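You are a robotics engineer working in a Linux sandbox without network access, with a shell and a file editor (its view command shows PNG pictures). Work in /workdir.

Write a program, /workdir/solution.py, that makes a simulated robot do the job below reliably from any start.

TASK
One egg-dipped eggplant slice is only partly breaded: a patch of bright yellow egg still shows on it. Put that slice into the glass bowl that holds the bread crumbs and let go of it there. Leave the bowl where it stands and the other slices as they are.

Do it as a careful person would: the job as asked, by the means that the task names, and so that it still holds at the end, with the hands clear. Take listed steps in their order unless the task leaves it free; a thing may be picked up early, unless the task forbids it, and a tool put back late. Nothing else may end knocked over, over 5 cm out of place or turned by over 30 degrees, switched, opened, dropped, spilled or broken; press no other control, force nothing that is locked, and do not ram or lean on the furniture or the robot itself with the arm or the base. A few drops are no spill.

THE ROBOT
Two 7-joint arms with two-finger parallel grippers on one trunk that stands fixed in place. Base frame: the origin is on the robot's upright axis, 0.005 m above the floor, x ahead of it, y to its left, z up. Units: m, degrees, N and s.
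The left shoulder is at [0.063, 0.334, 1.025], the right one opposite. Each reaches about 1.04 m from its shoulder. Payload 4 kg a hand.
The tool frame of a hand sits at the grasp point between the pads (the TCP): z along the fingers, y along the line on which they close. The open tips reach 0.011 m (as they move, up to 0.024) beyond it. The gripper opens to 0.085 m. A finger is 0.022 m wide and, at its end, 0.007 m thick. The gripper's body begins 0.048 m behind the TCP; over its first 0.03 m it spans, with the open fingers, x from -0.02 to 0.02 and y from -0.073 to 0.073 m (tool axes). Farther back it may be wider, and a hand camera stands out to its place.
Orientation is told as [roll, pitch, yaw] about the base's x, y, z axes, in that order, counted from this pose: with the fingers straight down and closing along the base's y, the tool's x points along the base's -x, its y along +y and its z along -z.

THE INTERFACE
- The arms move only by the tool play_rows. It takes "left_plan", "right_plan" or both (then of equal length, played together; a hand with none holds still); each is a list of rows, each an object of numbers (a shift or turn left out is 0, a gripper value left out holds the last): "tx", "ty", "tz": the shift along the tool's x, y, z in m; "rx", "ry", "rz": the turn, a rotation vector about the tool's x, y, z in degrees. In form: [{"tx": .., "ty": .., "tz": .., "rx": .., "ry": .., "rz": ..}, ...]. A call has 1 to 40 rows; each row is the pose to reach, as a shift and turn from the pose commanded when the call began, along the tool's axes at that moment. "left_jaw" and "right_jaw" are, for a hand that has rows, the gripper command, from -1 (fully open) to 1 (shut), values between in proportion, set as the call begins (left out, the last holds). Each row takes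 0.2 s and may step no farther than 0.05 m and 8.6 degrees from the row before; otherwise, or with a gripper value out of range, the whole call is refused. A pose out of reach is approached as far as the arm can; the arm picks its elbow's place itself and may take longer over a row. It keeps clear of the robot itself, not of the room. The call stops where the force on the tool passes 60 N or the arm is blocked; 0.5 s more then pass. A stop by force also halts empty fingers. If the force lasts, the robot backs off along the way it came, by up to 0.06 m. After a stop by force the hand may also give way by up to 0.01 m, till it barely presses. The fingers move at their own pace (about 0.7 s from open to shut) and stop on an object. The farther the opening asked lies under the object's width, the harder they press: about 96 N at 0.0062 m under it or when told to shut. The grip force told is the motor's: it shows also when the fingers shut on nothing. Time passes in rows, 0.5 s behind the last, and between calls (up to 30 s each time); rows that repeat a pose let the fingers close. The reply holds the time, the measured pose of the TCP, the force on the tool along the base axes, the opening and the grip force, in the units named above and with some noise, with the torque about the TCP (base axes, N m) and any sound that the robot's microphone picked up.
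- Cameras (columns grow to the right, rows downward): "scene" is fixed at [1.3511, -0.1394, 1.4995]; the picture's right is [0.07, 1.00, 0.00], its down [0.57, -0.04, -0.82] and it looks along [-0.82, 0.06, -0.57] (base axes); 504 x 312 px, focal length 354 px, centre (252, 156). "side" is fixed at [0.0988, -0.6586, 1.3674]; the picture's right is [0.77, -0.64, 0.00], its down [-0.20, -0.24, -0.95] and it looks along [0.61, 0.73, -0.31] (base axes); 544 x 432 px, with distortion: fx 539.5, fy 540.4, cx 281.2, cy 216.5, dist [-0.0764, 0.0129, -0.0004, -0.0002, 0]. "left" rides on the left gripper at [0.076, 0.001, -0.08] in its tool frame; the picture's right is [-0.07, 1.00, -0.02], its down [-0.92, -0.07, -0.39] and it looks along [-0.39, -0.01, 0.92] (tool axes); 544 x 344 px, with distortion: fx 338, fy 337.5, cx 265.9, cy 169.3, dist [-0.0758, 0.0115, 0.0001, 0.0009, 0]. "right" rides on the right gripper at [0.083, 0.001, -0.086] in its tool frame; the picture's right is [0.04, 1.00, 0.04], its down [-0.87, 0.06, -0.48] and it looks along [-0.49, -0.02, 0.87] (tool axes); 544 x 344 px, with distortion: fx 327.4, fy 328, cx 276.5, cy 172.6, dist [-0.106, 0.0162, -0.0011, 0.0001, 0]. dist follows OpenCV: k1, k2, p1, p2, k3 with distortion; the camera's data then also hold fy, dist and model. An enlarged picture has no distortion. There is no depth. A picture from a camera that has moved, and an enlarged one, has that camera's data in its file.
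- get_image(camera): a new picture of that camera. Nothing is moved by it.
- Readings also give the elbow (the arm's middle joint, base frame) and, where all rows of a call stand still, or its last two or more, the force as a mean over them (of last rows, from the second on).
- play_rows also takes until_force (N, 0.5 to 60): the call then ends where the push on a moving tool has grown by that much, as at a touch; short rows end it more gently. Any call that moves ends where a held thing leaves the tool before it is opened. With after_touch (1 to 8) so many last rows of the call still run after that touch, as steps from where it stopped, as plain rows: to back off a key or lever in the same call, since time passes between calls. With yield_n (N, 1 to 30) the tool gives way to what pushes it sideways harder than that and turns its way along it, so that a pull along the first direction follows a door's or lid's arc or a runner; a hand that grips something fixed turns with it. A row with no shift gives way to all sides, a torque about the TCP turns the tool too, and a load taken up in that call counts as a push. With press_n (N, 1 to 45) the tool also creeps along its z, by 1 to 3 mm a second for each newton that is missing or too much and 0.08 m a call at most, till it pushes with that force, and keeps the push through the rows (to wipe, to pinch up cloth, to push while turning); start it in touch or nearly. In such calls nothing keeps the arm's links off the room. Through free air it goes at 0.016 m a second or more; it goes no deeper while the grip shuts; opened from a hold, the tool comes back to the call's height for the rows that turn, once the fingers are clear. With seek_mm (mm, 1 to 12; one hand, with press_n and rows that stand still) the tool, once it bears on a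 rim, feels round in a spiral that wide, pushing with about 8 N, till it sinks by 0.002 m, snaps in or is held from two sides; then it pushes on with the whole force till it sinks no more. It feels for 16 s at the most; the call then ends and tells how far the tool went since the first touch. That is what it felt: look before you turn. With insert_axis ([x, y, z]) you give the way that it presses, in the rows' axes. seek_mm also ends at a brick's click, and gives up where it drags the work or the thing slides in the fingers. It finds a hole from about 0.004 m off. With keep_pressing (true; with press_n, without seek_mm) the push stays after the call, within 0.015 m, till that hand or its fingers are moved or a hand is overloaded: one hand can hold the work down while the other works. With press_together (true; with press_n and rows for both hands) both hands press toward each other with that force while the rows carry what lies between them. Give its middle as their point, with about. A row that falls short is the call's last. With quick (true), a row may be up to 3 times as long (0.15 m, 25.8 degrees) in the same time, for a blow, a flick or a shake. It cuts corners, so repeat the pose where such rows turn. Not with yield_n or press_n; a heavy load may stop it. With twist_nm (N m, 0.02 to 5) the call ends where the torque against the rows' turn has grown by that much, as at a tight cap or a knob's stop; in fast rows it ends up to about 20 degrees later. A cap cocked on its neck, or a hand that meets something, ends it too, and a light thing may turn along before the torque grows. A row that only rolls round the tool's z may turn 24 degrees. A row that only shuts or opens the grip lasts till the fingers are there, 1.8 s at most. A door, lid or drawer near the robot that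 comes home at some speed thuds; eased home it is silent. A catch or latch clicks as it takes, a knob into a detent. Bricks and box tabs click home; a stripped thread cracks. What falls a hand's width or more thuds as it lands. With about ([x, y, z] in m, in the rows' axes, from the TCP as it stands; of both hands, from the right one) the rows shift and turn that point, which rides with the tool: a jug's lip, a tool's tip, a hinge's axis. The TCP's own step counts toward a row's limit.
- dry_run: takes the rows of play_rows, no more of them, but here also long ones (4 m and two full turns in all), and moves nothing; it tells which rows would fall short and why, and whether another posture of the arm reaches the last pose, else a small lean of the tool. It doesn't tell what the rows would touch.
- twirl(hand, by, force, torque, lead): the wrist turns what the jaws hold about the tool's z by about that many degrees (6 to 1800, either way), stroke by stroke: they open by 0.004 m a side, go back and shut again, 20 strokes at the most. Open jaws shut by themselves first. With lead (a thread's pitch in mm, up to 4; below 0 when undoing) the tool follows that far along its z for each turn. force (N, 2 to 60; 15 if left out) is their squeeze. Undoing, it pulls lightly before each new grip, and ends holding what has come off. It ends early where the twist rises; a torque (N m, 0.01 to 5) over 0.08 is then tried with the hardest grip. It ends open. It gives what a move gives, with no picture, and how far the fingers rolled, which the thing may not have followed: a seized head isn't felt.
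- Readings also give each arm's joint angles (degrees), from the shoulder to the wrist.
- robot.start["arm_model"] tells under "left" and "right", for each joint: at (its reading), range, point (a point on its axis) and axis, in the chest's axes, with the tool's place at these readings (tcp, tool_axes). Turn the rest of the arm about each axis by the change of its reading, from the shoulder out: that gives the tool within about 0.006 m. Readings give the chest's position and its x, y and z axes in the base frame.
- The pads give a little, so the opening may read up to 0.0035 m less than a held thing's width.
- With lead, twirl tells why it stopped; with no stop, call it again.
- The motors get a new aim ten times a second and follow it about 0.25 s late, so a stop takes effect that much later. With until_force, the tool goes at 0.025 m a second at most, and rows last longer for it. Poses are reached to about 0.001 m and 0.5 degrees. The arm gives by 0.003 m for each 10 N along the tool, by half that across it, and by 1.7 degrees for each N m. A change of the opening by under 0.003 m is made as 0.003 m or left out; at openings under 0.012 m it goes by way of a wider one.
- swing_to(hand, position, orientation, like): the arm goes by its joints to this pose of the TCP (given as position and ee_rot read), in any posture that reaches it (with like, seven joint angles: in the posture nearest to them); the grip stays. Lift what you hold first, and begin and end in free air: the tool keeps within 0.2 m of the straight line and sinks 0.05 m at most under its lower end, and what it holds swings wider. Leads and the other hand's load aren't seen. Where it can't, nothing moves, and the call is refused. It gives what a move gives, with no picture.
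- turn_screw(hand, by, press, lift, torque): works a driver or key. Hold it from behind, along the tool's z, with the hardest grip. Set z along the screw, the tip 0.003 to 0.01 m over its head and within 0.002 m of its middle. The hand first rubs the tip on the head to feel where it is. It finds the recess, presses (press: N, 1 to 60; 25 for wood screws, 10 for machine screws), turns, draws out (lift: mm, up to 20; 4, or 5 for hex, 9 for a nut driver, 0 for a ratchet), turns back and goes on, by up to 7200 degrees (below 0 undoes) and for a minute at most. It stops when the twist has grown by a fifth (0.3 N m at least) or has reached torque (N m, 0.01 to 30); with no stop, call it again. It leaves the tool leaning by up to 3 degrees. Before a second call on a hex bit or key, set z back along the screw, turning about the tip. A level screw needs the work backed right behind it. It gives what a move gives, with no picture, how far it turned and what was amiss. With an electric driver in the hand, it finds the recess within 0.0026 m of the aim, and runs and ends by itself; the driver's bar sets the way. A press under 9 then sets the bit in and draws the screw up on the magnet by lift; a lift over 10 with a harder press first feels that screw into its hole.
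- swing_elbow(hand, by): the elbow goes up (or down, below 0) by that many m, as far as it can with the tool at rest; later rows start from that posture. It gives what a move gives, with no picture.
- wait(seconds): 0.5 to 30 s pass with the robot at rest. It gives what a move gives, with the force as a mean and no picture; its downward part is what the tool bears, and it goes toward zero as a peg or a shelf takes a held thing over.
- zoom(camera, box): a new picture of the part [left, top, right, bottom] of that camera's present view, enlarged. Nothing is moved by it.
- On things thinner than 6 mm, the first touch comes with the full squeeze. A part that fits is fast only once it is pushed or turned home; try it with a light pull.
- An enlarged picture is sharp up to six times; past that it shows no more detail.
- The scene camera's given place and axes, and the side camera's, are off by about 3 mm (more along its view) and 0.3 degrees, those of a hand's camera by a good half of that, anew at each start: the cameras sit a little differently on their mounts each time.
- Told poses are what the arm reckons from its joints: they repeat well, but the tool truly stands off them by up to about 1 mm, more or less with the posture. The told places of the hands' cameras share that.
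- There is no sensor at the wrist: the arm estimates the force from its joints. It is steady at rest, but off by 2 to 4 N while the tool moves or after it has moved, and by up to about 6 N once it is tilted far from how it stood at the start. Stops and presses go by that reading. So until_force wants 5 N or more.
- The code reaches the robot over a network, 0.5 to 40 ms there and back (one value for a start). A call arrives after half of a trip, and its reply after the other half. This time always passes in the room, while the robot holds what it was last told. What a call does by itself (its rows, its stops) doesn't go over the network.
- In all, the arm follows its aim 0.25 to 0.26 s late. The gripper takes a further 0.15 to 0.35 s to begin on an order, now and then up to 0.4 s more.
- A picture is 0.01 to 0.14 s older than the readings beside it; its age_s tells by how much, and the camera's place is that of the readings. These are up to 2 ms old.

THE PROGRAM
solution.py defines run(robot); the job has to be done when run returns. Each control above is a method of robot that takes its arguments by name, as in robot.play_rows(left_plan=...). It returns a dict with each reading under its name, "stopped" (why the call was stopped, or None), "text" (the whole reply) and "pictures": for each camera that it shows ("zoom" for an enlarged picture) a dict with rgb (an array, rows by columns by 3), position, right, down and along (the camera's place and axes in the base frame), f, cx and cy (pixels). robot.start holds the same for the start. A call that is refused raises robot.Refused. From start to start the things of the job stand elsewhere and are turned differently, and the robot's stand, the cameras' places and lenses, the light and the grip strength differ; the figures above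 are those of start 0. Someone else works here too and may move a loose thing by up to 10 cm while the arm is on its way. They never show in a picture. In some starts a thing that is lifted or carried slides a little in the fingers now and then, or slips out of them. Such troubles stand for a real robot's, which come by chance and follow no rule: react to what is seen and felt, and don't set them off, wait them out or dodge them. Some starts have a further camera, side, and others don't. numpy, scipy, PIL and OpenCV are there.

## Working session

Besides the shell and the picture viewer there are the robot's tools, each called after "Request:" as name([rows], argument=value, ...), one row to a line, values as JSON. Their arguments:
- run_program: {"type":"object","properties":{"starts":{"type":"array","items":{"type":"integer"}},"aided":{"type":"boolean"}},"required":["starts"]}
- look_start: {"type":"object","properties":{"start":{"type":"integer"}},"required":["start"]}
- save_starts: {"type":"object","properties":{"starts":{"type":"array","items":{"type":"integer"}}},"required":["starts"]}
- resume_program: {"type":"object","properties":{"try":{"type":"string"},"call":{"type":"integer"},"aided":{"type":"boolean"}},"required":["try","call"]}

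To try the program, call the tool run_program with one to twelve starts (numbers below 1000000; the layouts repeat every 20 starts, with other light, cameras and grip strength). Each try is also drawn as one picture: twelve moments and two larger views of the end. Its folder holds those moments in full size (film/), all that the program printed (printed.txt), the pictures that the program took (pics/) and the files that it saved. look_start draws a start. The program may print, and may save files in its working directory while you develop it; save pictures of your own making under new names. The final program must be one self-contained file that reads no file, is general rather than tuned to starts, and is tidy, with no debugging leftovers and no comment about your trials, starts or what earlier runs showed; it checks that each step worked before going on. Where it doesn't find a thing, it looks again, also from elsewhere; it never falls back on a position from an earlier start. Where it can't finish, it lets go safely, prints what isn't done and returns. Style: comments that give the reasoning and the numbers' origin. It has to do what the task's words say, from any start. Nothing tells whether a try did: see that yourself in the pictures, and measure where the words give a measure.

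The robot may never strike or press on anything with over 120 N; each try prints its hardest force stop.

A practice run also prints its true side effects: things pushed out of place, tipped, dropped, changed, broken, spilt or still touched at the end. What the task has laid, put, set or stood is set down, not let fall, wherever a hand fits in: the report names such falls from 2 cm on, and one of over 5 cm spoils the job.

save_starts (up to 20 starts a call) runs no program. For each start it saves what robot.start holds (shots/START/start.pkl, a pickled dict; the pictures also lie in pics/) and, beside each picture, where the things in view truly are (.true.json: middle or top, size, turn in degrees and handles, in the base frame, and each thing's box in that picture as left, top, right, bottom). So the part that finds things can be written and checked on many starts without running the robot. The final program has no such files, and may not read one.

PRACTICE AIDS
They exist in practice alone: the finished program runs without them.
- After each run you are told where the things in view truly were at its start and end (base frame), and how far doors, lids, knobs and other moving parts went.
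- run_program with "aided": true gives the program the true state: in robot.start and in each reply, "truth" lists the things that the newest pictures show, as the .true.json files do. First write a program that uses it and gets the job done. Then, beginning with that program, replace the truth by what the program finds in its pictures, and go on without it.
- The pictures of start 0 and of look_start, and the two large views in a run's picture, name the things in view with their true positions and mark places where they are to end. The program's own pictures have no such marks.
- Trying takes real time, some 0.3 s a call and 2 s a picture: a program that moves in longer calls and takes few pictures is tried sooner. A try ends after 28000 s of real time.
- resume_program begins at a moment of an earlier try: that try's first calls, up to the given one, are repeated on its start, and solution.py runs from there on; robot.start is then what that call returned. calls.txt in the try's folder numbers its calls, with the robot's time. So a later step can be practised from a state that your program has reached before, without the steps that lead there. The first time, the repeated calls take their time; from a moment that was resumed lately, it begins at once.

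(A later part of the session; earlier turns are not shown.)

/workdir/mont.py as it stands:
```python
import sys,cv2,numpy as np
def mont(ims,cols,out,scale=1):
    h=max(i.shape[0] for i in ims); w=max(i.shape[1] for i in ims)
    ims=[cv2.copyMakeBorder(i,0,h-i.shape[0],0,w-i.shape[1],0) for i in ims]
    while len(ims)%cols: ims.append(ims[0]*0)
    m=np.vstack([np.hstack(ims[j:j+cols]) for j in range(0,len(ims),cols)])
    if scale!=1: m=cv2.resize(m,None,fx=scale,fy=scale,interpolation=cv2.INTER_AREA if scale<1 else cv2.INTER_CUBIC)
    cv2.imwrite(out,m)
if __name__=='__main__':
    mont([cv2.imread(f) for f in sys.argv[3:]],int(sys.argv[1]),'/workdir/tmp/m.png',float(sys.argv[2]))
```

Request:
run_program(starts=[0], aided=true)

```text
start 0: the program ran to its end; ended at 76 s after 36 calls; force stops 0; side effects: none; picture: runs/008_start0/film.png
truly, at the start (base frame, m): egg-dipped eggplant slice middle [0.89, -0.026, 0.921], turned 62.0 degrees; crumb bowl top [0.835, -0.204, 0.9], turned 2.0 degrees
truly, at the end (base frame, m): egg-dipped eggplant slice middle [0.853, -0.198, 0.921], turned 89.0 degrees; crumb bowl top [0.837, -0.204, 0.9], turned 2.0 degrees; glass crumb bowl middle [0.837, -0.204, 0.93], turned 2.0 degrees; breaded eggplant slice middle [0.902, 0.261, 0.906], turned -2.0 degrees; raw eggplant slice middle [1.001, -0.041, 0.92], turned 0.0 degrees; glass egg bowl middle [1.04, -0.202, 0.93], turned -7.0 degrees; breaded eggplant slice middle [0.982, 0.244, 0.905], turned -8.0 degrees; brown jar cap middle [1.131, -0.127, 1.022], turned -3.0 degrees; breaded eggplant slice middle [0.916, 0.351, 0.905], turned -8.0 degrees
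truly, parts that move: far cart drawer slides from 0 (shut) to 280 (open) mm: 0 at the start, 0 to 0 on the way, 0 at the end; foil seal turns from 0 (shut) to 150 (open) degrees: 12 at the start, 12 to 12 on the way, 12 at the end
Done: the partly breaded slice lies in the bowl of crumbs.
cpu 2
```

View /workdir/runs/008_start0/film.png

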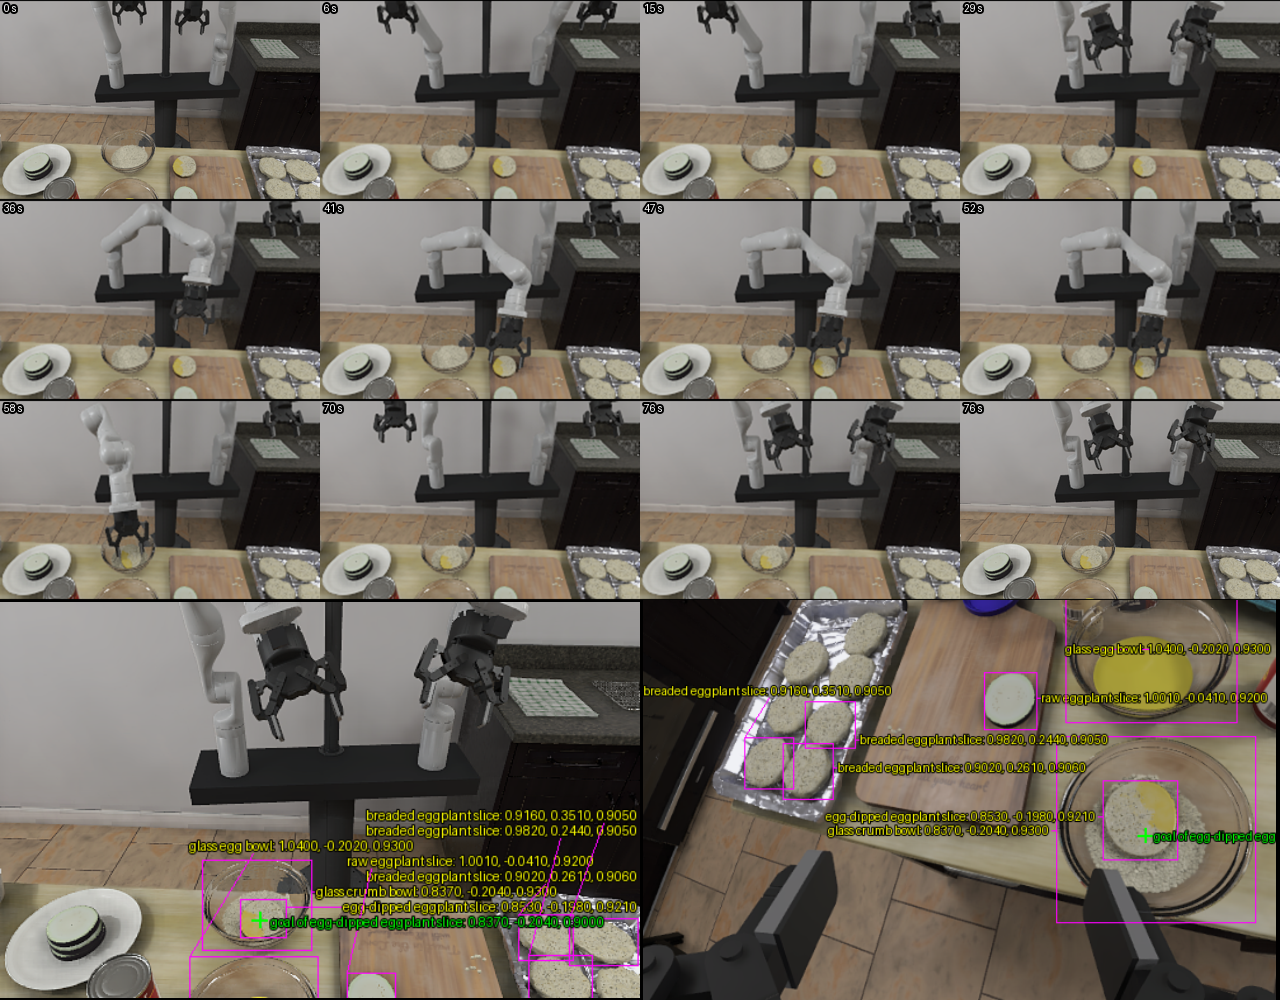

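```bash
cd /workdir && cat runs/008_start0/trace.txt; ls runs/008_start0 runs/008_start0/pics
```

```text
1 t=3.8 turn_cameras_up/move left p=[0.4433, 0.3945, 1.2247] e=[0.0, 0.0, 0.1] F=[-1.7, -2.8, 1.1] w=0.0851 g=0.0 
2 t=6.1 turn_cameras_up/move right p=[0.4454, -0.3888, 1.2239] e=[0.0, 0.0, 0.0] F=[-2.3, 0.1, -0.3] w=0.0851 g=0.0 
3 t=14.6 turn_cameras_up/swing left p=[0.5429, 0.3945, 1.2253] e=[0.0, 45.0, -179.9] F=[-0.7, -1.9, -1.4] w=0.0851 g=0.0 
4 t=22.6 turn_cameras_up/swing right p=[0.5454, -0.3885, 1.2252] e=[0.2, 45.0, -179.9] F=[-1.3, 0.9, -0.7] w=0.0851 g=0.1 
5 t=25.7 survey/move right p=[0.7328, -0.113, 1.2157] e=[-24.8, 44.5, 167.4] F=[-2.4, 0.2, 0.9] w=0.0851 g=0.1 
6 t=28.8 survey/move left p=[0.7235, 0.1143, 1.2254] e=[24.1, 39.2, -171.1] F=[-0.4, -2.3, 0.4] w=0.0851 g=0.1 
7 survey/look get_image left
8 survey/look get_image right
9 t=33.2 pick_up/move left p=[0.5428, 0.3942, 1.2246] e=[0.2, 45.2, 179.9] F=[1.6, -2.9, 1.2] w=0.0851 g=0.1 
10 t=35.8 pick_up/line_up/move right p=[0.8153, -0.0018, 1.0085] e=[-0.3, 50.0, 161.9] F=[-0.5, 1.1, 2.1] w=0.0851 g=0.1 
11 pick_up/line_up/look get_image right
12 t=37.8 pick_up/straddle/move right p=[0.8821, -0.0231, 0.9566] e=[-0.4, 50.8, 161.7] F=[-1.1, 0.3, -0.2] w=0.0851 g=0.1 
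13 pick_up/straddle/look get_image right
14 t=41.1 pick_up/straddle/move right p=[0.8826, -0.023, 0.9297] e=[0.0, 51.4, 161.9] F=[-1.9, 2.5, 1.3] w=0.0851 g=0.1 stopped in row 14 (right hand): the force on the tool changed by as much as was asked; the
15 t=42.3 pick_up/straddle/move right p=[0.8834, -0.0232, 0.9354] e=[0.2, 50.8, 162.1] F=[-1.2, 2.2, 0.3] w=0.0851 g=0.1 
16 t=43.8 pick_up/grip/set_opening right p=[0.8834, -0.0232, 0.9355] e=[0.2, 50.9, 162.1] F=[-1.1, 2.2, 0.6] w=0.0711 g=1.5 
17 t=45.3 pick_up/grip/set_opening right p=[0.8834, -0.0227, 0.9362] e=[0.1, 50.9, 162.0] F=[-1.4, 2.9, 1.5] w=0.0661 g=3.3 
18 t=46.6 pick_up/grip/set_opening right p=[0.8831, -0.0234, 0.9352] e=[0.3, 50.4, 162.2] F=[-0.6, 2.5, 1.0] w=0.0707 g=1.2 
19 t=47.9 pick_up/grip/set_opening right p=[0.883, -0.0231, 0.9362] e=[0.1, 50.5, 162.1] F=[-1.2, 2.0, 1.6] w=0.0752 g=1.4 stopped in row 1 (right hand): the held thing left the tool; the commanded pose is now the
20 t=49.2 pick_up/grip/set_opening right p=[0.8831, -0.0229, 0.9371] e=[0.1, 50.5, 162.0] F=[-1.6, 2.1, 2.6] w=0.0657 g=3.6 
21 t=50.4 pick_up/grip/set_opening right p=[0.8832, -0.023, 0.9355] e=[0.1, 50.5, 162.1] F=[-0.7, 1.8, 2.0] w=0.0695 g=0.8 
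22 t=51.9 pick_up/grip/set_opening right p=[0.8833, -0.023, 0.9366] e=[0.1, 50.6, 162.1] F=[-0.1, 2.1, 2.8] w=0.0635 g=4.8 
23 t=53.8 pick_up/carry_to/move right p=[0.8827, -0.0233, 1.0029] e=[0.1, 50.9, 162.1] F=[-2.5, -1.0, 1.1] w=0.0635 g=4.7 
24 t=56.2 set_down/centre_over_bowl/carry_to/move right p=[0.8374, -0.2002, 1.0034] e=[-0.3, 51.1, -170.8] F=[-1.4, 2.1, 0.5] w=0.0631 g=4.3 
25 set_down/centre_over_bowl/look get_image right
26 t=58.2 set_down/carry_to/move right p=[0.8451, -0.1981, 0.9593] e=[-0.2, 28.0, -170.7] F=[-1.0, -0.8, 0.8] w=0.0631 g=4.6 
27 t=60.3 set_down/move right p=[0.8458, -0.1989, 0.9424] e=[-0.2, 28.0, -170.7] F=[-1.5, 0.7, 3.1] w=0.0635 g=5.3 
28 t=61.8 set_down/set_opening right p=[0.8458, -0.1989, 0.9424] e=[-0.2, 28.0, -170.7] F=[-1.2, 0.8, 2.4] w=0.0787 g=0.1 
29 t=63.9 withdraw/move right p=[0.828, -0.2016, 1.0116] e=[-0.2, 28.0, -170.7] F=[0.2, -1.1, -0.1] w=0.079 g=0.0 
30 t=65.7 withdraw/move right p=[0.7493, -0.2149, 1.1117] e=[-0.2, 28.0, -170.8] F=[-0.7, 1.0, -0.3] w=0.079 g=0.0 
31 t=67.0 withdraw/set_opening right p=[0.7493, -0.2148, 1.1117] e=[-0.2, 28.0, -170.8] F=[-0.7, 1.0, -0.1] w=0.0851 g=0.2 
32 t=69.7 withdraw/move right p=[0.5444, -0.3878, 1.2254] e=[-0.2, 44.9, -180.0] F=[-2.4, 0.8, 0.6] w=0.0847 g=0.0 
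33 t=72.8 survey/move right p=[0.7332, -0.1124, 1.2159] e=[-24.8, 44.7, 167.0] F=[-2.3, 0.2, -2.5] w=0.0847 g=0.1 
34 t=75.9 survey/move left p=[0.7223, 0.1133, 1.2259] e=[24.4, 39.6, -171.1] F=[-2.1, 0.4, 0.7] w=0.0851 g=0.2 
35 survey/look get_image left
36 survey/look get_image right
runs/008_start0:
calls.txt
film
film.png
log.pkl
pics
printed.txt
solution.py
trace.txt

runs/008_start0/pics:
000_left.json
000_left.png
000_right.json
000_right.png
000_scene.json
000_scene.png
000_side.json
000_side.png
011_left.json
011_left.png
012_right.json
012_right.png
016_right.json
016_right.png
018_right.json
018_right.png
033_right.json
033_right.png
047_left.json
047_left.png
048_right.json
048_right.png
```

```bash
cd /workdir && cat > tmp/jaw.py <<'EOF'
import pickle,sys
for d in sys.argv[1:]:
    L=pickle.load(open(d+'/log.pkl','rb'))
    out=[]
    for i,(n,kw,r,w) in enumerate(L):
        for h in ('left','right'):
            if h+'_jaw' in kw and 'grip' in w:
                out.append(f"{(1-kw[h+'_jaw'])*42.5:.1f}>{1000*r[h+'_grip_width']:.1f}:{r[h+'_finger_force']}{'!' if r['stopped'] else ''}")
    print(d.split('/')[-1],' '.join(out))
EOF
python3 tmp/jaw.py runs/008_start0; python3 -c "
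import pickle
L=pickle.load(open('runs/008_start0/log.pkl','rb'))
print(L[19][2]['text'])"; cat runs/008_start0/calls.txt | sed -n 14,30p | cut -c1-200; cd runs/008_start0/pics; python3 /workdir/mont.py 3 0.8 011_left.png 012_right.png 016_right.png 018_right.png 033_right.png 047_left.png 048_right.png
```

```text
008_start0 70.6>71.1:1.5 67.4>66.1:3.3 70.6>70.7:1.2 65.9>75.2:1.4! 69.1>69.5:0.8 64.5>63.5:4.8
time: 47.9
left_position: [0.543, 0.3939, 1.2245]
left_ee_rot: [0.1, 45.2, 179.8]
left_force: [0.0, -2.6, 1.0]
left_mean force: [0.05, -2.6, 1.07]
left_torque: [0.06, 0.3, 0.15]
left_grip_width: 0.0851
left_finger_force: 0.1
left_joint angles: [-15.1, -5.8, -0.8, 95.9, -14.4, 46.6, 20.3]
left_elbow: [0.0169, 0.3241, 1.443]
right_position: [0.883, -0.0231, 0.9362]
right_ee_rot: [0.1, 50.5, 162.1]
right_force: [-1.2, 2.0, 1.6]
right_mean force: [-1.0, 2.28, 1.08]
right_torque: [0.04, -0.38, -0.31]
right_grip_width: 0.0752
right_finger_force: 1.4
right_joint angles: [34.7, 69.8, 11.2, 26.9, 34.2, 54.3, -65.0]
right_elbow: [0.3881, -0.109, 1.169]
right joints allow a turn about the tool's z of: [120.0, -240.0]
chest position: [-0.0, -0.0001, 1.0248]
chest axes: [[1.0, 0.0, 0.0], [0.0, 1.0, 0.0], [0.0, 0.0, 1.0]]
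stopped in row 1 (right hand): the held thing left the tool; the commanded pose is now the measured one
14 41.1 s play_rows
15 42.3 s play_rows
16 43.8 s play_rows
17 45.3 s play_rows
18 46.6 s play_rows
19 47.9 s play_rows
20 49.2 s wait
21 50.4 s play_rows
22 51.9 s play_rows
23 53.8 s play_rows
24 56.2 s play_rows
25 56.2 s get_image
26 58.2 s play_rows
27 60.3 s play_rows
28 61.8 s play_rows
29 63.9 s play_rows
30 65.7 s play_rows
```

View /workdir/tmp/m.png

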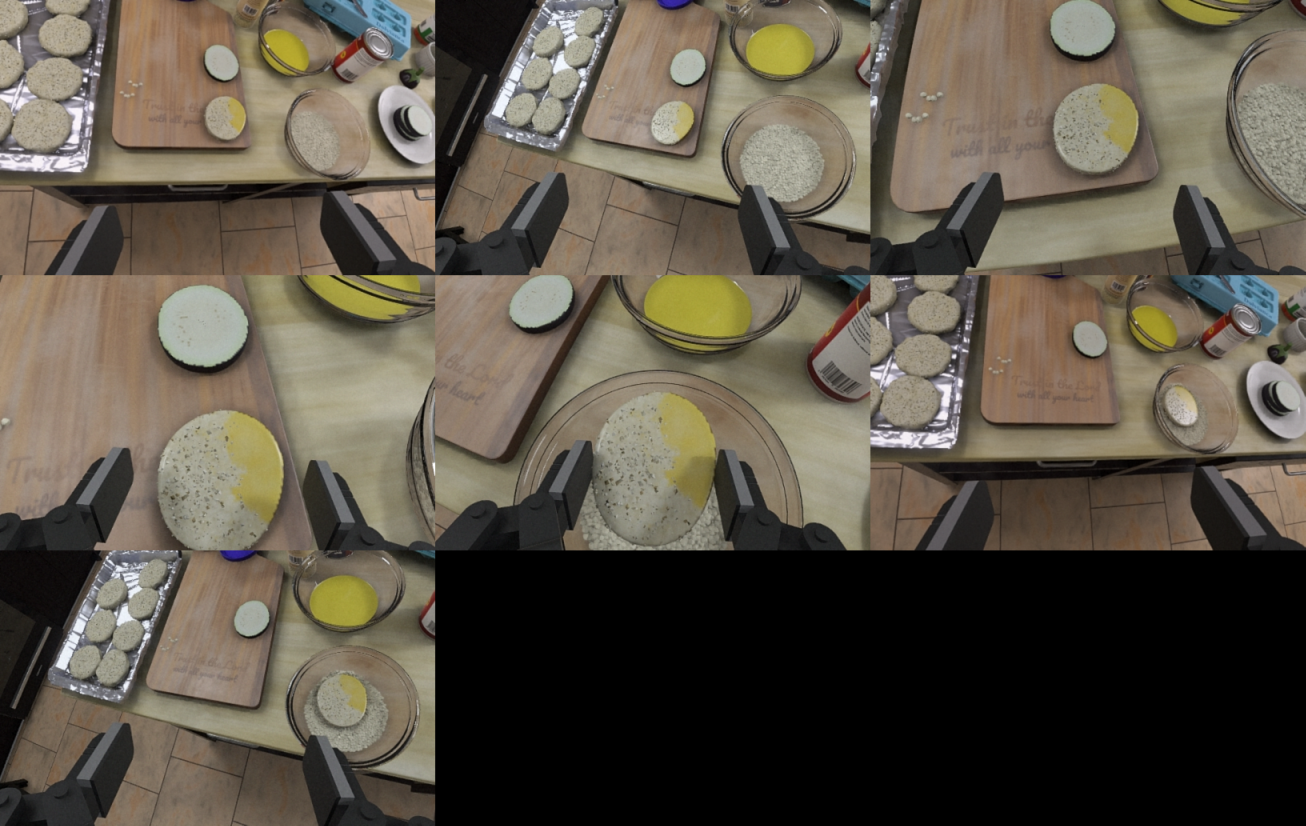

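Request:
run_program(starts=[21,22,23,24,25,26,27,28,29,30], aided=true)

```text
start 21: the program ran to its end; ended at 123 s after 62 calls; force stops 0; side effects: dipped slice broken; picture: runs/009_start21/film.png
truly, at the start (base frame, m): egg-dipped eggplant slice middle [0.856, -0.057, 0.931], turned 62.0 degrees; crumb bowl top [0.813, -0.231, 0.911], turned 176.0 degrees
truly, at the end (base frame, m): egg-dipped eggplant slice middle [0.83, -0.229, 0.932], turned 89.0 degrees; crumb bowl top [0.815, -0.231, 0.911], turned 176.0 degrees; glass crumb bowl middle [0.815, -0.231, 0.941], turned 176.0 degrees; breaded eggplant slice middle [0.906, 0.238, 0.916], turned -6.0 degrees; raw eggplant slice middle [0.968, -0.072, 0.93], turned 0.0 degrees; breaded eggplant slice middle [0.987, 0.224, 0.915], turned -7.0 degrees; glass egg bowl middle [1.027, -0.225, 0.941], turned -5.0 degrees; breaded eggplant slice middle [0.931, 0.33, 0.915], turned -7.0 degrees; brown jar cap middle [1.116, -0.147, 1.033], turned -1.0 degrees; wooden cutting board middle [1.026, -0.009, 0.916], turned -8.0 degrees; pepper mill middle [0.953, -0.405, 0.996], turned 67.0 degrees
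truly, parts that move: far cart drawer slides from 0 (shut) to 280 (open) mm: 0 at the start, 0 to 0 on the way, 0 at the end; foil seal turns from 0 (shut) to 150 (open) degrees: 12 at the start, 12 to 12 on the way, 12 at the end
Looking again: the slice slipped out of the fingers.
Done: the partly breaded slice lies in the bowl of crumbs.
cpu 4

start 22: the program ran to its end; ended at 76 s after 35 calls; force stops 0; side effects: none; picture: runs/009_start22/film.png
truly, at the start (base frame, m): egg-dipped eggplant slice middle [0.871, -0.059, 0.916], turned 62.0 degrees; crumb bowl top [0.84, -0.228, 0.895], turned -1.0 degrees
truly, at the end (base frame, m): egg-dipped eggplant slice middle [0.857, -0.222, 0.916], turned 89.0 degrees; crumb bowl top [0.841, -0.228, 0.895], turned -1.0 degrees; glass crumb bowl middle [0.841, -0.228, 0.925], turned -1.0 degrees; raw eggplant slice middle [0.982, -0.073, 0.915], turned 0.0 degrees; breaded eggplant slice middle [0.887, 0.295, 0.901], turned -13.0 degrees; breaded eggplant slice middle [0.966, 0.273, 0.9], turned -13.0 degrees; glass egg bowl middle [1.036, -0.227, 0.925], turned -7.0 degrees; dish soap middle [0.974, -0.407, 1.003], turned 72.0 degrees; wooden cutting board middle [1.04, -0.011, 0.9], turned -8.0 degrees
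truly, parts that move: far cart drawer slides from 0 (shut) to 280 (open) mm: 0 at the start, 0 to 0 on the way, 0 at the end; foil seal turns from 0 (shut) to 150 (open) degrees: 12 at the start, 12 to 12 on the way, 12 at the end
Done: the partly breaded slice lies in the bowl of crumbs.
cpu 2

start 23: the program ran to its end; ended at 31 s after 8 calls; force stops 0; side effects: none; picture: runs/009_start23/film.png
truly, at the start (base frame, m): egg-dipped eggplant slice middle [0.894, -0.028, 0.932], turned 66.0 degrees; crumb bowl top [0.855, -0.195, 0.911], turned 172.0 degrees
truly, at the end (base frame, m): egg-dipped eggplant slice middle [0.894, -0.028, 0.932], turned 66.0 degrees; crumb bowl top [0.855, -0.195, 0.911], turned 172.0 degrees; glass crumb bowl middle [0.855, -0.195, 0.941], turned 172.0 degrees; breaded eggplant slice middle [0.906, 0.27, 0.917], turned 0.0 degrees; raw eggplant slice middle [1.006, -0.035, 0.931], turned 4.0 degrees; breaded eggplant slice middle [0.986, 0.255, 0.916], turned -6.0 degrees; pepper mill middle [0.982, -0.355, 0.996], turned 135.0 degrees; breaded eggplant slice middle [0.923, 0.359, 0.916], turned -6.0 degrees; wooden cutting board middle [1.06, 0.031, 0.916], turned -4.0 degrees; glass egg bowl middle [1.055, -0.19, 0.941], turned -6.0 degrees
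Done: the partly breaded slice lies in the bowl of crumbs.
cpu 1

start 24: the program ran to its end; ended at 73 s after 33 calls; force stops 0; side effects: none; picture: runs/009_start24/film.png
truly, at the start (base frame, m): egg-dipped eggplant slice middle [0.896, 0.06, 0.929], turned 66.0 degrees; crumb bowl top [0.859, -0.16, 0.909], turned -178.0 degrees
truly, at the end (base frame, m): egg-dipped eggplant slice middle [0.873, -0.156, 0.93], turned 87.0 degrees; crumb bowl top [0.861, -0.16, 0.909], turned -178.0 degrees; glass crumb bowl middle [0.861, -0.16, 0.939], turned -178.0 degrees; raw eggplant slice middle [1.008, 0.054, 0.928], turned 4.0 degrees; breaded eggplant slice middle [0.884, 0.347, 0.914], turned -4.0 degrees; glass egg bowl middle [1.059, -0.1, 0.939], turned -4.0 degrees; raw eggplant slice middle [0.888, -0.405, 0.94], turned 96.0 degrees; raw eggplant slice middle [0.892, -0.403, 0.928], turned 46.0 degrees; wooden cutting board middle [1.062, 0.121, 0.913], turned -4.0 degrees
truly, parts that move: far cart drawer slides from 0 (shut) to 280 (open) mm: 0 at the start, 0 to 0 on the way, 0 at the end; foil seal turns from 0 (shut) to 150 (open) degrees: 12 at the start, 12 to 12 on the way, 12 at the end; egg carton lid turns from 0 (shut) to 150 (open) degrees: -0 at the start, -0 to -0 on the way, -0 at the end
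Done: the partly breaded slice lies in the bowl of crumbs.
cpu 2

start 25: the program ran to its end; ended at 73 s after 33 calls; force stops 0; side effects: none; picture: runs/009_start25/film.png
truly, at the start (base frame, m): egg-dipped eggplant slice middle [0.841, 0.116, 0.925], turned 75.0 degrees; crumb bowl top [0.83, -0.062, 0.904], turned 178.0 degrees
truly, at the end (base frame, m): egg-dipped eggplant slice middle [0.841, -0.071, 0.926], turned 70.0 degrees; crumb bowl top [0.83, -0.062, 0.904], turned 178.0 degrees; glass crumb bowl middle [0.83, -0.062, 0.935], turned 178.0 degrees; raw eggplant slice middle [0.953, 0.126, 0.924], turned 13.0 degrees; raw eggplant slice middle [0.907, -0.341, 0.936], turned 105.0 degrees; wooden cutting board middle [0.995, 0.2, 0.909], turned 5.0 degrees; raw eggplant slice middle [0.91, -0.338, 0.924], turned 55.0 degrees; raw eggplant slice middle [0.909, -0.34, 0.912], turned 5.0 degrees; white slice plate middle [0.909, -0.34, 0.909], turned 5.0 degrees; brown jar cap middle [1.106, 0.078, 1.027], turned 9.0 degrees; glass egg bowl middle [1.032, -0.014, 0.935], turned 5.0 degrees; breaded eggplant slice middle [0.805, 0.415, 0.91], turned 3.0 degrees
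truly, parts that move: far cart drawer slides from 0 (shut) to 280 (open) mm: 0 at the start, 0 to 0 on the way, 0 at the end; egg carton lid turns from 0 (shut) to 150 (open) degrees: -0 at the start, -0 to -0 on the way, -0 at the end
Done: the partly breaded slice lies in the bowl of crumbs.
cpu 2

start 26: the program ran to its end; ended at 83 s after 36 calls; force stops 0; side effects: none; picture: runs/009_start26/film.png
truly, at the start (base frame, m): egg-dipped eggplant slice middle [0.861, 0.066, 0.923], turned 70.0 degrees; crumb bowl top [0.842, -0.135, 0.903], turned -93.0 degrees
truly, at the end (base frame, m): egg-dipped eggplant slice middle [0.858, -0.129, 0.924], turned 95.0 degrees; crumb bowl top [0.844, -0.134, 0.903], turned -93.0 degrees; glass crumb bowl middle [0.844, -0.134, 0.933], turned -93.0 degrees; raw eggplant slice middle [0.973, 0.068, 0.922], turned 8.0 degrees; breaded eggplant slice middle [0.834, 0.351, 0.908], turned 1.0 degrees; glass egg bowl middle [1.035, -0.083, 0.933], turned 0.0 degrees; wooden cutting board middle [1.022, 0.138, 0.908], turned 0.0 degrees; raw eggplant slice middle [0.885, -0.399, 0.934], turned 100.0 degrees; raw eggplant slice middle [0.889, -0.396, 0.922], turned 50.0 degrees; breaded eggplant slice middle [0.918, 0.347, 0.907], turned 0.0 degrees; brown jar cap middle [1.116, 0.003, 1.025], turned 4.0 degrees
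truly, parts that move: far cart drawer slides from 0 (shut) to 280 (open) mm: 0 at the start, 0 to 0 on the way, 0 at the end; foil seal turns from 0 (shut) to 150 (open) degrees: 12 at the start, 12 to 12 on the way, 12 at the end
Done: the partly breaded slice lies in the bowl of crumbs.
cpu 2

start 27: the program ran to its end; ended at 77 s after 35 calls; force stops 0; side effects: none; picture: runs/009_start27/film.png
truly, at the start (base frame, m): egg-dipped eggplant slice middle [0.888, 0.204, 0.926], turned 76.0 degrees; crumb bowl top [0.89, 0.05, 0.906], turned -174.0 degrees
truly, at the end (base frame, m): egg-dipped eggplant slice middle [0.9, 0.046, 0.927], turned 79.0 degrees; crumb bowl top [0.89, 0.05, 0.906], turned -174.0 degrees; glass crumb bowl middle [0.89, 0.05, 0.936], turned -174.0 degrees; raw eggplant slice middle [0.958, -0.256, 0.937], turned 106.0 degrees; raw eggplant slice middle [0.962, -0.253, 0.925], turned 56.0 degrees; can of tomatoes middle [1.027, -0.074, 0.956], turned -32.0 degrees; raw eggplant slice middle [0.961, -0.255, 0.913], turned 6.0 degrees; raw eggplant slice middle [0.999, 0.217, 0.925], turned 14.0 degrees; white slice plate middle [0.96, -0.255, 0.911], turned 6.0 degrees
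truly, parts that move: far cart drawer slides from 0 (shut) to 280 (open) mm: 0 at the start, 0 to 0 on the way, 0 at the end
Done: the partly breaded slice lies in the bowl of crumbs.
cpu 2

start 28: the program ran to its end; ended at 74 s after 33 calls; force stops 0; side effects: none; picture: runs/009_start28/film.png
truly, at the start (base frame, m): egg-dipped eggplant slice middle [0.829, 0.142, 0.929], turned 76.0 degrees; crumb bowl top [0.807, -0.02, 0.909], turned -85.0 degrees
truly, at the end (base frame, m): egg-dipped eggplant slice middle [0.825, -0.028, 0.93], turned 71.0 degrees; crumb bowl top [0.81, -0.021, 0.909], turned -84.0 degrees; glass crumb bowl middle [0.81, -0.021, 0.939], turned -84.0 degrees; raw eggplant slice middle [0.94, 0.155, 0.928], turned 14.0 degrees; pepper mill middle [1.002, -0.164, 0.994], turned 175.0 degrees; raw eggplant slice middle [0.901, -0.319, 0.94], turned 106.0 degrees; raw eggplant slice middle [0.904, -0.315, 0.928], turned 56.0 degrees; brown jar cap middle [1.089, 0.105, 1.031], turned 10.0 degrees; raw eggplant slice middle [0.903, -0.317, 0.916], turned 6.0 degrees; wooden cutting board middle [0.982, 0.23, 0.913], turned 6.0 degrees; white slice plate middle [0.903, -0.318, 0.914], turned 6.0 degrees; glass egg bowl middle [1.017, 0.012, 0.939], turned 6.0 degrees; garlic powder jar middle [1.089, 0.105, 0.97], turned 10.0 degrees; breaded eggplant slice middle [0.782, 0.428, 0.914], turned 17.0 degrees
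truly, parts that move: far cart drawer slides from 0 (shut) to 280 (open) mm: 0 at the start, 0 to 0 on the way, 0 at the end; foil seal turns from 0 (shut) to 150 (open) degrees: 12 at the start, 12 to 12 on the way, 12 at the end
Done: the partly breaded slice lies in the bowl of crumbs.
cpu 2

start 29: the program ran to its end; ended at 75 s after 33 calls; force stops 0; side effects: none; picture: runs/009_start29/film.png
truly, at the start (base frame, m): egg-dipped eggplant slice middle [0.843, 0.053, 0.933], turned 66.0 degrees; crumb bowl top [0.808, -0.097, 0.913], turned -91.0 degrees
truly, at the end (base frame, m): egg-dipped eggplant slice middle [0.817, -0.105, 0.934], turned 65.0 degrees; crumb bowl top [0.808, -0.097, 0.913], turned -91.0 degrees; glass crumb bowl middle [0.808, -0.097, 0.943], turned -91.0 degrees; raw eggplant slice middle [0.955, 0.045, 0.932], turned 4.0 degrees; can of tomatoes middle [0.939, -0.265, 0.963], turned -92.0 degrees; breaded eggplant slice middle [0.839, 0.344, 0.918], turned -4.0 degrees; wooden cutting board middle [1.009, 0.111, 0.918], turned -4.0 degrees; glass egg bowl middle [1.012, -0.105, 0.943], turned -4.0 degrees; breaded eggplant slice middle [0.924, 0.334, 0.917], turned -4.0 degrees; raw eggplant slice middle [0.839, -0.41, 0.944], turned 96.0 degrees; raw eggplant slice middle [0.843, -0.407, 0.932], turned 46.0 degrees; raw eggplant slice middle [0.842, -0.409, 0.92], turned -4.0 degrees; white slice plate middle [0.841, -0.409, 0.918], turned -4.0 degrees
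truly, parts that move: far cart drawer slides from 0 (shut) to 280 (open) mm: 0 at the start, 0 to 0 on the way, 0 at the end; foil seal turns from 0 (shut) to 150 (open) degrees: 12 at the start, 12 to 12 on the way, 12 at the end; egg carton lid turns from 0 (shut) to 150 (open) degrees: -0 at the start, -0 to -0 on the way, -0 at the end
Done: the partly breaded slice lies in the bowl of crumbs.
cpu 2

start 30: the program ran to its end; ended at 261 s after 134 calls; force stops 0; side effects: none; picture: runs/009_start30/film.png
truly, at the start (base frame, m): egg-dipped eggplant slice middle [0.837, -0.005, 0.922], turned 61.0 degrees; crumb bowl top [0.804, -0.187, 0.901], turned 3.0 degrees
truly, at the end (base frame, m): egg-dipped eggplant slice middle [0.844, -0.176, 0.922], turned 99.0 degrees; crumb bowl top [0.829, -0.184, 0.901], turned 9.0 degrees; breaded eggplant slice middle [0.838, 0.276, 0.907], turned -5.0 degrees; breaded eggplant slice middle [0.86, 0.367, 0.906], turned -5.0 degrees; breaded eggplant slice middle [0.924, 0.265, 0.906], turned -5.0 degrees; raw eggplant slice middle [0.948, -0.021, 0.921], turned -1.0 degrees; breaded eggplant slice middle [0.953, 0.359, 0.906], turned -5.0 degrees; glass crumb bowl middle [0.829, -0.184, 0.932], turned 9.0 degrees; foil-lined baking pan middle [0.981, 0.313, 0.911], turned -6.0 degrees; wooden cutting board middle [1.007, 0.041, 0.906], turned -9.0 degrees; breaded eggplant slice middle [1.009, 0.255, 0.907], turned -5.0 degrees; brown jar cap middle [1.093, -0.1, 1.024], turned -1.0 degrees
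truly, parts that move: far cart drawer slides from 0 (shut) to 280 (open) mm: 0 at the start, 0 to 0 on the way, 0 at the end; foil seal turns from 0 (shut) to 150 (open) degrees: 12 at the start, 12 to 12 on the way, 12 at the end; egg carton lid turns from 0 (shut) to 150 (open) degrees: -0 at the start, -0 to -0 on the way, -0 at the end
Looking again: the fingers met something before they were down.
Looking again: the fingers met something before they were down.
Looking again: the slice isn't between the fingers.
Looking again: the way to the slice is barred.
Looking again: the way to the slice is barred.
Looking again: the way to the slice is barred.
Not done: the slice wasn't seen in the bowl of crumbs; 7 attempts failed.
cpu 19
```

```bash
cd /workdir && python3 tmp/jaw.py runs/009_*; sed -n 12,52p runs/009_start21/trace.txt | cut -c1-210
```

```text
009_start21 71.2>71.6:0.9 68.0>69.2:0.3! 64.8>74.8:0.1! 61.6>63.6:10.2! 58.4>68.4:0.2! 67.1>68.0:0.7 63.9>65.6:1.2! 60.7>61.6:1.4! 57.5>59.6:8.5!
009_start22 69.2>69.7:1.0 66.0>66.0:2.2 62.8>64.0:2.9 59.6>60.3:3.0! 56.4>58.0:5.1
009_start23 
009_start24 72.0>72.3:0.5 68.8>68.0:3.0 72.0>72.9:0.2 66.9>65.7:4.6
009_start25 69.4>69.6:1.4 66.2>66.8:1.2 63.0>63.2:2.7 59.8>60.8:4.1
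009_start26 72.1>72.5:0.9 68.9>69.5:1.8! 65.7>66.5:1.9 62.5>64.5:3.7 65.7>64.5:3.3 60.0>62.0:5.6
009_start27 71.1>71.7:1.3 67.9>68.1:1.0 64.7>64.8:2.6 61.5>62.7:3.6 64.7>66.0:1.7 58.8>59.1:4.5
009_start28 70.5>70.8:1.1 67.3>68.4:3.7 70.5>71.3:1.5 66.3>67.3:4.9
009_start29 71.0>71.6:2.0 67.8>67.1:2.6 71.0>71.3:0.7 65.2>64.8:3.9
009_start30 69.9>70.4:0.8 66.7>66.8:3.4 69.9>70.0:1.2 65.3>66.4:3.9! 68.5>69.2:1.5 62.7>64.0:4.4! 65.9>66.8:2.2 59.6>60.8:7.7
12 t=39.1 pick_up/straddle/move right p=[0.8521, -0.0538, 0.9646] e=[-0.1, 42.9, 159.1] F=[-3.6, 4.1, -0.9] w=0.0853 g=0.1 
13 pick_up/straddle/look get_image right
14 t=42.0 pick_up/straddle/move right p=[0.8524, -0.0537, 0.9409] e=[0.0, 43.1, 159.2] F=[-1.1, 2.3, 2.4] w=0.0853 g=0.2 stopped in row 12 (right hand): the force on the tool changed by as much as was asked; th
15 t=43.2 pick_up/straddle/move right p=[0.8517, -0.0535, 0.9475] e=[0.1, 43.0, 158.7] F=[-1.5, 2.7, 1.2] w=0.0853 g=0.1 
16 t=44.7 pick_up/grip/set_opening right p=[0.8517, -0.0536, 0.9475] e=[0.1, 43.0, 158.7] F=[-1.4, 2.7, 1.5] w=0.0716 g=0.9 
17 t=46.3 pick_up/grip/set_opening right p=[0.8515, -0.0533, 0.947] e=[0.1, 42.9, 158.7] F=[-1.2, 2.1, 1.4] w=0.0692 g=0.3 stopped in row 3 (right hand): the held thing left the tool; the commanded pose is now 
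18 t=47.6 pick_up/grip/set_opening right p=[0.8515, -0.0534, 0.947] e=[0.0, 43.0, 158.7] F=[-1.2, 2.3, 1.4] w=0.0692 g=0.7 
19 t=49.0 pick_up/grip/set_opening right p=[0.8513, -0.0533, 0.9466] e=[0.0, 42.9, 158.7] F=[-1.0, 2.2, 0.9] w=0.0748 g=0.1 stopped in row 3 (right hand): the held thing left the tool; the commanded pose is now
20 t=50.3 pick_up/grip/set_opening right p=[0.8512, -0.0532, 0.947] e=[0.0, 43.0, 158.6] F=[-0.1, 2.1, 2.2] w=0.0643 g=1.3 
21 t=52.4 pick_up/grip/set_opening right p=[0.8513, -0.0537, 0.9466] e=[0.0, 42.9, 158.6] F=[-2.3, 2.6, 0.3] w=0.0636 g=10.2 stopped in row 3 (right hand): the held thing left the tool; the commanded pose is no
22 t=53.7 pick_up/grip/set_opening right p=[0.8515, -0.0537, 0.9472] e=[0.0, 42.9, 158.6] F=[-2.8, 2.5, 0.6] w=0.06 g=3.1 
23 t=55.6 pick_up/grip/set_opening right p=[0.8515, -0.0542, 0.9463] e=[0.1, 42.9, 158.6] F=[-2.9, 3.2, 0.0] w=0.0684 g=0.2 stopped in row 3 (right hand): the held thing left the tool; the commanded pose is now
24 t=56.9 pick_up/grip/set_opening right p=[0.8513, -0.0541, 0.9481] e=[0.0, 43.0, 158.5] F=[-3.1, 2.6, 2.5] w=0.0536 g=10.4 
25 t=58.8 pick_up/carry_to/move right p=[0.8513, -0.0544, 1.0109] e=[0.1, 42.9, 159.0] F=[0.4, 3.9, -1.5] w=0.0588 g=0.0 stopped in row 7 (right hand): the held thing left the tool; the commanded pose is now th
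26 t=60.5 withdraw/set_opening right p=[0.8512, -0.0544, 1.0111] e=[0.1, 42.9, 159.0] F=[0.2, 4.0, -1.0] w=0.0828 g=0.0 
27 t=62.6 withdraw/move right p=[0.8345, -0.0607, 1.0816] e=[0.1, 42.9, 159.0] F=[-1.3, 4.7, -0.3] w=0.0828 g=0.0 
28 t=64.3 withdraw/move right p=[0.7586, -0.0867, 1.1813] e=[0.1, 42.9, 159.0] F=[-0.3, 4.0, -1.0] w=0.0828 g=0.1 
29 t=65.4 withdraw/set_opening right p=[0.7589, -0.0866, 1.1808] e=[0.2, 42.9, 159.0] F=[-0.3, 4.1, -1.0] w=0.0828 g=0.0 
30 t=68.8 withdraw/move right p=[0.5425, -0.3953, 1.2251] e=[-0.2, 44.9, 179.9] F=[-1.2, 2.7, -0.7] w=0.0853 g=0.2 
31 t=71.8 survey/move left p=[0.7253, 0.1175, 1.2167] e=[21.3, 40.0, -171.6] F=[1.3, 2.0, -0.4] w=0.0853 g=0.0 
32 t=75.0 survey/move right p=[0.7318, -0.1189, 1.2195] e=[-24.2, 42.4, 169.0] F=[-0.3, 2.4, 2.5] w=0.0853 g=0.1 
33 survey/look get_image left
34 survey/look get_image right
35 t=79.3 pick_up/move left p=[0.5425, 0.3944, 1.2248] e=[0.2, 44.8, -179.9] F=[1.5, 1.6, 1.2] w=0.0853 g=0.0 
36 t=81.7 pick_up/line_up/move right p=[0.7908, -0.0278, 1.0159] e=[0.0, 43.8, 159.1] F=[-1.7, 1.9, 0.0] w=0.0853 g=0.1 
37 pick_up/line_up/look get_image right
38 t=83.8 pick_up/straddle/move right p=[0.8571, -0.0535, 0.9641] e=[-0.1, 43.8, 159.1] F=[-1.1, 3.5, 0.2] w=0.0853 g=0.0 
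39 pick_up/straddle/look get_image right
40 t=86.9 pick_up/straddle/move right p=[0.8567, -0.0535, 0.9409] e=[0.0, 44.2, 159.1] F=[-1.7, 4.2, -1.0] w=0.0853 g=0.1 stopped in row 13 (right hand): the force on the tool changed by as much as was asked; t
41 t=88.0 pick_up/straddle/move right p=[0.8566, -0.0531, 0.9484] e=[-0.2, 43.7, 158.9] F=[-0.8, 3.8, -2.8] w=0.0853 g=0.2 
42 t=89.6 pick_up/grip/set_opening right p=[0.8566, -0.0531, 0.9483] e=[-0.2, 43.7, 158.9] F=[-0.7, 3.6, -2.8] w=0.068 g=0.7 
43 t=91.3 pick_up/grip/set_opening right p=[0.8573, -0.0538, 0.9478] e=[-0.3, 43.6, 158.9] F=[-2.5, 3.0, -0.6] w=0.0656 g=1.2 stopped in row 3 (right hand): the held thing left the tool; the commanded pose is n
44 t=92.7 pick_up/grip/set_opening right p=[0.8573, -0.0539, 0.9483] e=[-0.3, 43.6, 158.9] F=[-2.1, 3.0, 0.1] w=0.0732 g=0.0 
45 t=94.7 pick_up/grip/set_opening right p=[0.8571, -0.0538, 0.9468] e=[-0.3, 43.7, 158.9] F=[-2.1, 3.1, 0.2] w=0.0616 g=1.4 stopped in row 3 (right hand): the held thing left the tool; the commanded pose is no
46 t=96.0 pick_up/grip/set_opening right p=[0.8571, -0.0538, 0.9468] e=[-0.4, 43.7, 158.8] F=[-2.1, 3.0, -0.3] w=0.0616 g=1.5 
47 t=97.9 pick_up/grip/set_opening right p=[0.8568, -0.0537, 0.9471] e=[-0.4, 43.8, 158.8] F=[-2.9, 3.5, 1.2] w=0.0596 g=8.5 stopped in row 3 (right hand): the held thing left the tool; the commanded pose is no
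48 t=99.2 pick_up/grip/set_opening right p=[0.8565, -0.0537, 0.9477] e=[-0.4, 43.7, 158.8] F=[-2.8, 3.9, 0.3] w=0.0608 g=6.8 
49 t=101.2 pick_up/carry_to/move right p=[0.8567, -0.0539, 1.013] e=[-0.2, 44.1, 159.0] F=[-3.2, 2.2, 0.4] w=0.0584 g=1.6 
50 t=103.6 set_down/centre_over_bowl/carry_to/move right p=[0.82, -0.2304, 1.0121] e=[-0.2, 44.2, -172.3] F=[-0.2, 3.6, -1.8] w=0.0584 g=1.9 
51 set_down/centre_over_bowl/look get_image right
52 t=105.3 set_down/carry_to/move right p=[0.8257, -0.2292, 0.9654] e=[-0.1, 28.1, -172.2] F=[-0.2, 1.6, -0.1] w=0.0584 g=1.6 
```

```bash
cd /workdir && sed -n 12,44p runs/009_start30/trace.txt | cut -c1-210; ls runs/009_start23/pics runs/009_start30/pics | grep png | head -30
```

```text
12 t=37.0 pick_up/straddle/move right p=[0.8342, -0.002, 0.9559] e=[0.2, 44.1, 159.4] F=[-2.7, 0.0, -1.1] w=0.0852 g=0.1 
13 pick_up/straddle/look get_image right
14 t=40.1 pick_up/straddle/move right p=[0.8339, -0.0012, 0.9317] e=[0.0, 44.4, 159.3] F=[-1.1, -0.1, 1.1] w=0.0852 g=0.1 stopped in row 13 (right hand): the force on the tool changed by as much as was asked; t
15 t=41.3 pick_up/straddle/move right p=[0.8337, -0.0026, 0.9384] e=[0.0, 43.9, 158.7] F=[-1.6, 0.6, -2.9] w=0.0852 g=0.0 
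16 t=42.8 pick_up/grip/set_opening right p=[0.8338, -0.0028, 0.9387] e=[0.0, 43.4, 158.7] F=[-1.3, 0.0, -1.3] w=0.0704 g=0.8 
17 t=44.4 pick_up/grip/set_opening right p=[0.8335, -0.0018, 0.939] e=[0.0, 43.4, 158.7] F=[-1.3, 0.7, -0.7] w=0.0668 g=3.4 
18 t=45.5 pick_up/grip/set_opening right p=[0.8338, -0.0018, 0.9377] e=[0.0, 43.4, 158.7] F=[-1.5, 1.0, -1.6] w=0.07 g=1.2 
19 t=47.5 pick_up/grip/set_opening right p=[0.8338, -0.0018, 0.9377] e=[0.0, 43.4, 158.7] F=[-1.4, 1.2, -1.6] w=0.0664 g=3.9 stopped in row 3 (right hand): the held thing left the tool; the commanded pose is no
20 t=48.8 pick_up/grip/set_opening right p=[0.8338, -0.0019, 0.9376] e=[-0.1, 43.4, 158.7] F=[-1.6, 1.1, -1.0] w=0.0664 g=2.9 
21 t=50.0 pick_up/grip/set_opening right p=[0.8339, -0.0019, 0.9377] e=[-0.1, 43.4, 158.7] F=[-1.6, 1.1, -0.4] w=0.0692 g=1.5 
22 t=51.6 pick_up/grip/set_opening right p=[0.8333, -0.0017, 0.9369] e=[-0.1, 43.4, 158.6] F=[-1.4, 0.2, -0.9] w=0.064 g=4.4 stopped in row 3 (right hand): the held thing left the tool; the commanded pose is no
23 t=52.9 pick_up/grip/set_opening right p=[0.8333, -0.0018, 0.9369] e=[-0.2, 43.5, 158.6] F=[-1.3, 0.2, -0.6] w=0.0636 g=3.2 
24 t=54.0 pick_up/grip/set_opening right p=[0.8333, -0.0018, 0.9369] e=[-0.2, 43.5, 158.6] F=[-1.4, 0.0, -0.7] w=0.0668 g=2.2 
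25 t=55.8 pick_up/grip/set_opening right p=[0.8334, -0.0017, 0.9381] e=[-0.2, 43.5, 158.6] F=[-1.3, 0.3, 1.1] w=0.0608 g=7.7 
26 t=57.7 pick_up/carry_to/move right p=[0.8335, -0.0019, 1.002] e=[-0.2, 44.0, 158.7] F=[-1.7, 0.3, -3.4] w=0.0608 g=6.6 
27 t=60.1 set_down/centre_over_bowl/carry_to/move right p=[0.8164, -0.1832, 1.002] e=[0.1, 44.1, -169.0] F=[-2.4, 0.2, -1.4] w=0.0608 g=6.5 
28 set_down/centre_over_bowl/look get_image right
29 t=61.8 set_down/carry_to/move right p=[0.8223, -0.1819, 0.9548] e=[0.0, 27.9, -169.1] F=[-1.5, -1.1, -0.1] w=0.0608 g=6.6 
30 t=63.9 set_down/move right p=[0.8226, -0.1819, 0.9399] e=[0.1, 28.1, -169.1] F=[-2.1, 1.1, 3.4] w=0.0608 g=7.8 
31 t=65.6 set_down/set_opening right p=[0.8226, -0.1819, 0.937] e=[0.1, 28.1, -169.1] F=[-1.9, 1.5, -1.5] w=0.0796 g=0.0 
32 t=67.8 withdraw/move right p=[0.8045, -0.1857, 1.0066] e=[0.1, 28.1, -169.1] F=[-1.9, 0.9, -0.9] w=0.0796 g=0.0 
33 t=69.5 withdraw/move right p=[0.7252, -0.2006, 1.1068] e=[0.0, 28.1, -169.1] F=[-0.1, -0.3, -1.7] w=0.0796 g=0.0 
34 t=71.1 withdraw/set_opening right p=[0.7253, -0.2006, 1.1067] e=[0.0, 28.1, -169.1] F=[-0.1, -0.5, -1.6] w=0.0852 g=0.0 
35 t=73.8 withdraw/move right p=[0.5445, -0.3868, 1.2248] e=[0.2, 44.9, -179.7] F=[-1.3, 1.4, -2.3] w=0.0852 g=0.1 
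36 t=77.0 survey/move right p=[0.7285, -0.1107, 1.2259] e=[-27.9, 40.6, 168.3] F=[0.1, -0.4, -1.5] w=0.0852 g=0.0 
37 t=80.1 survey/move left p=[0.7197, 0.1147, 1.2198] e=[21.0, 39.3, -172.9] F=[-1.4, 0.5, 2.0] w=0.0852 g=0.1 
38 survey/look get_image left
39 survey/look get_image right
40 t=83.4 survey/move left p=[0.7196, 0.2851, 1.2192] e=[21.0, 39.3, -172.9] F=[-0.7, 0.8, 2.3] w=0.0852 g=0.0 
41 t=85.3 survey/move right p=[0.7283, 0.0601, 1.2258] e=[-27.9, 40.6, 168.3] F=[-1.3, -0.4, -0.6] w=0.0852 g=0.1 
42 survey/look get_image left
43 survey/look get_image right
44 t=90.9 pick_up/move right p=[0.5446, -0.3875, 1.2251] e=[-0.1, 45.0, -180.0] F=[-0.8, 1.7, -1.8] w=0.0852 g=0.1 
000_left.png
000_right.png
000_scene.png
000_side.png
011_left.png
012_right.png
000_left.png
000_right.png
000_scene.png
000_side.png
011_left.png
012_right.png
016_right.png
018_right.png
037_right.png
050_left.png
051_right.png
055_left.png
056_right.png
060_left.png
063_left.png
075_left.png
076_right.png
079_left.png
080_right.png
084_left.png
086_left.png
097_left.png
098_right.png
102_left.png
```

```bash
cd /workdir && cat > solution.py <<'EOF'
import pickle, time
def run(robot):
    H='right'; log=[]
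    for w in (71.2,68,64.8,61.6):
        r=robot.play_rows(**{H+'_plan':[{}],H+'_jaw':1-2*w/85})
        out=[]
        for i in range(7):
            out.append(f"{r['time']:.1f}s {1000*r[H+'_grip_width']:.1f}:{r[H+'_finger_force']}{'!' if r['stopped'] else ''}")
            if w<66:
                log.append((w,r,robot.get_image(camera=H)))
            r=robot.wait(seconds=0.5)
        print(w,' '.join(out))
    pickle.dump(log,open('log.pkl','wb'))
EOF
```

```text
(no output)
```

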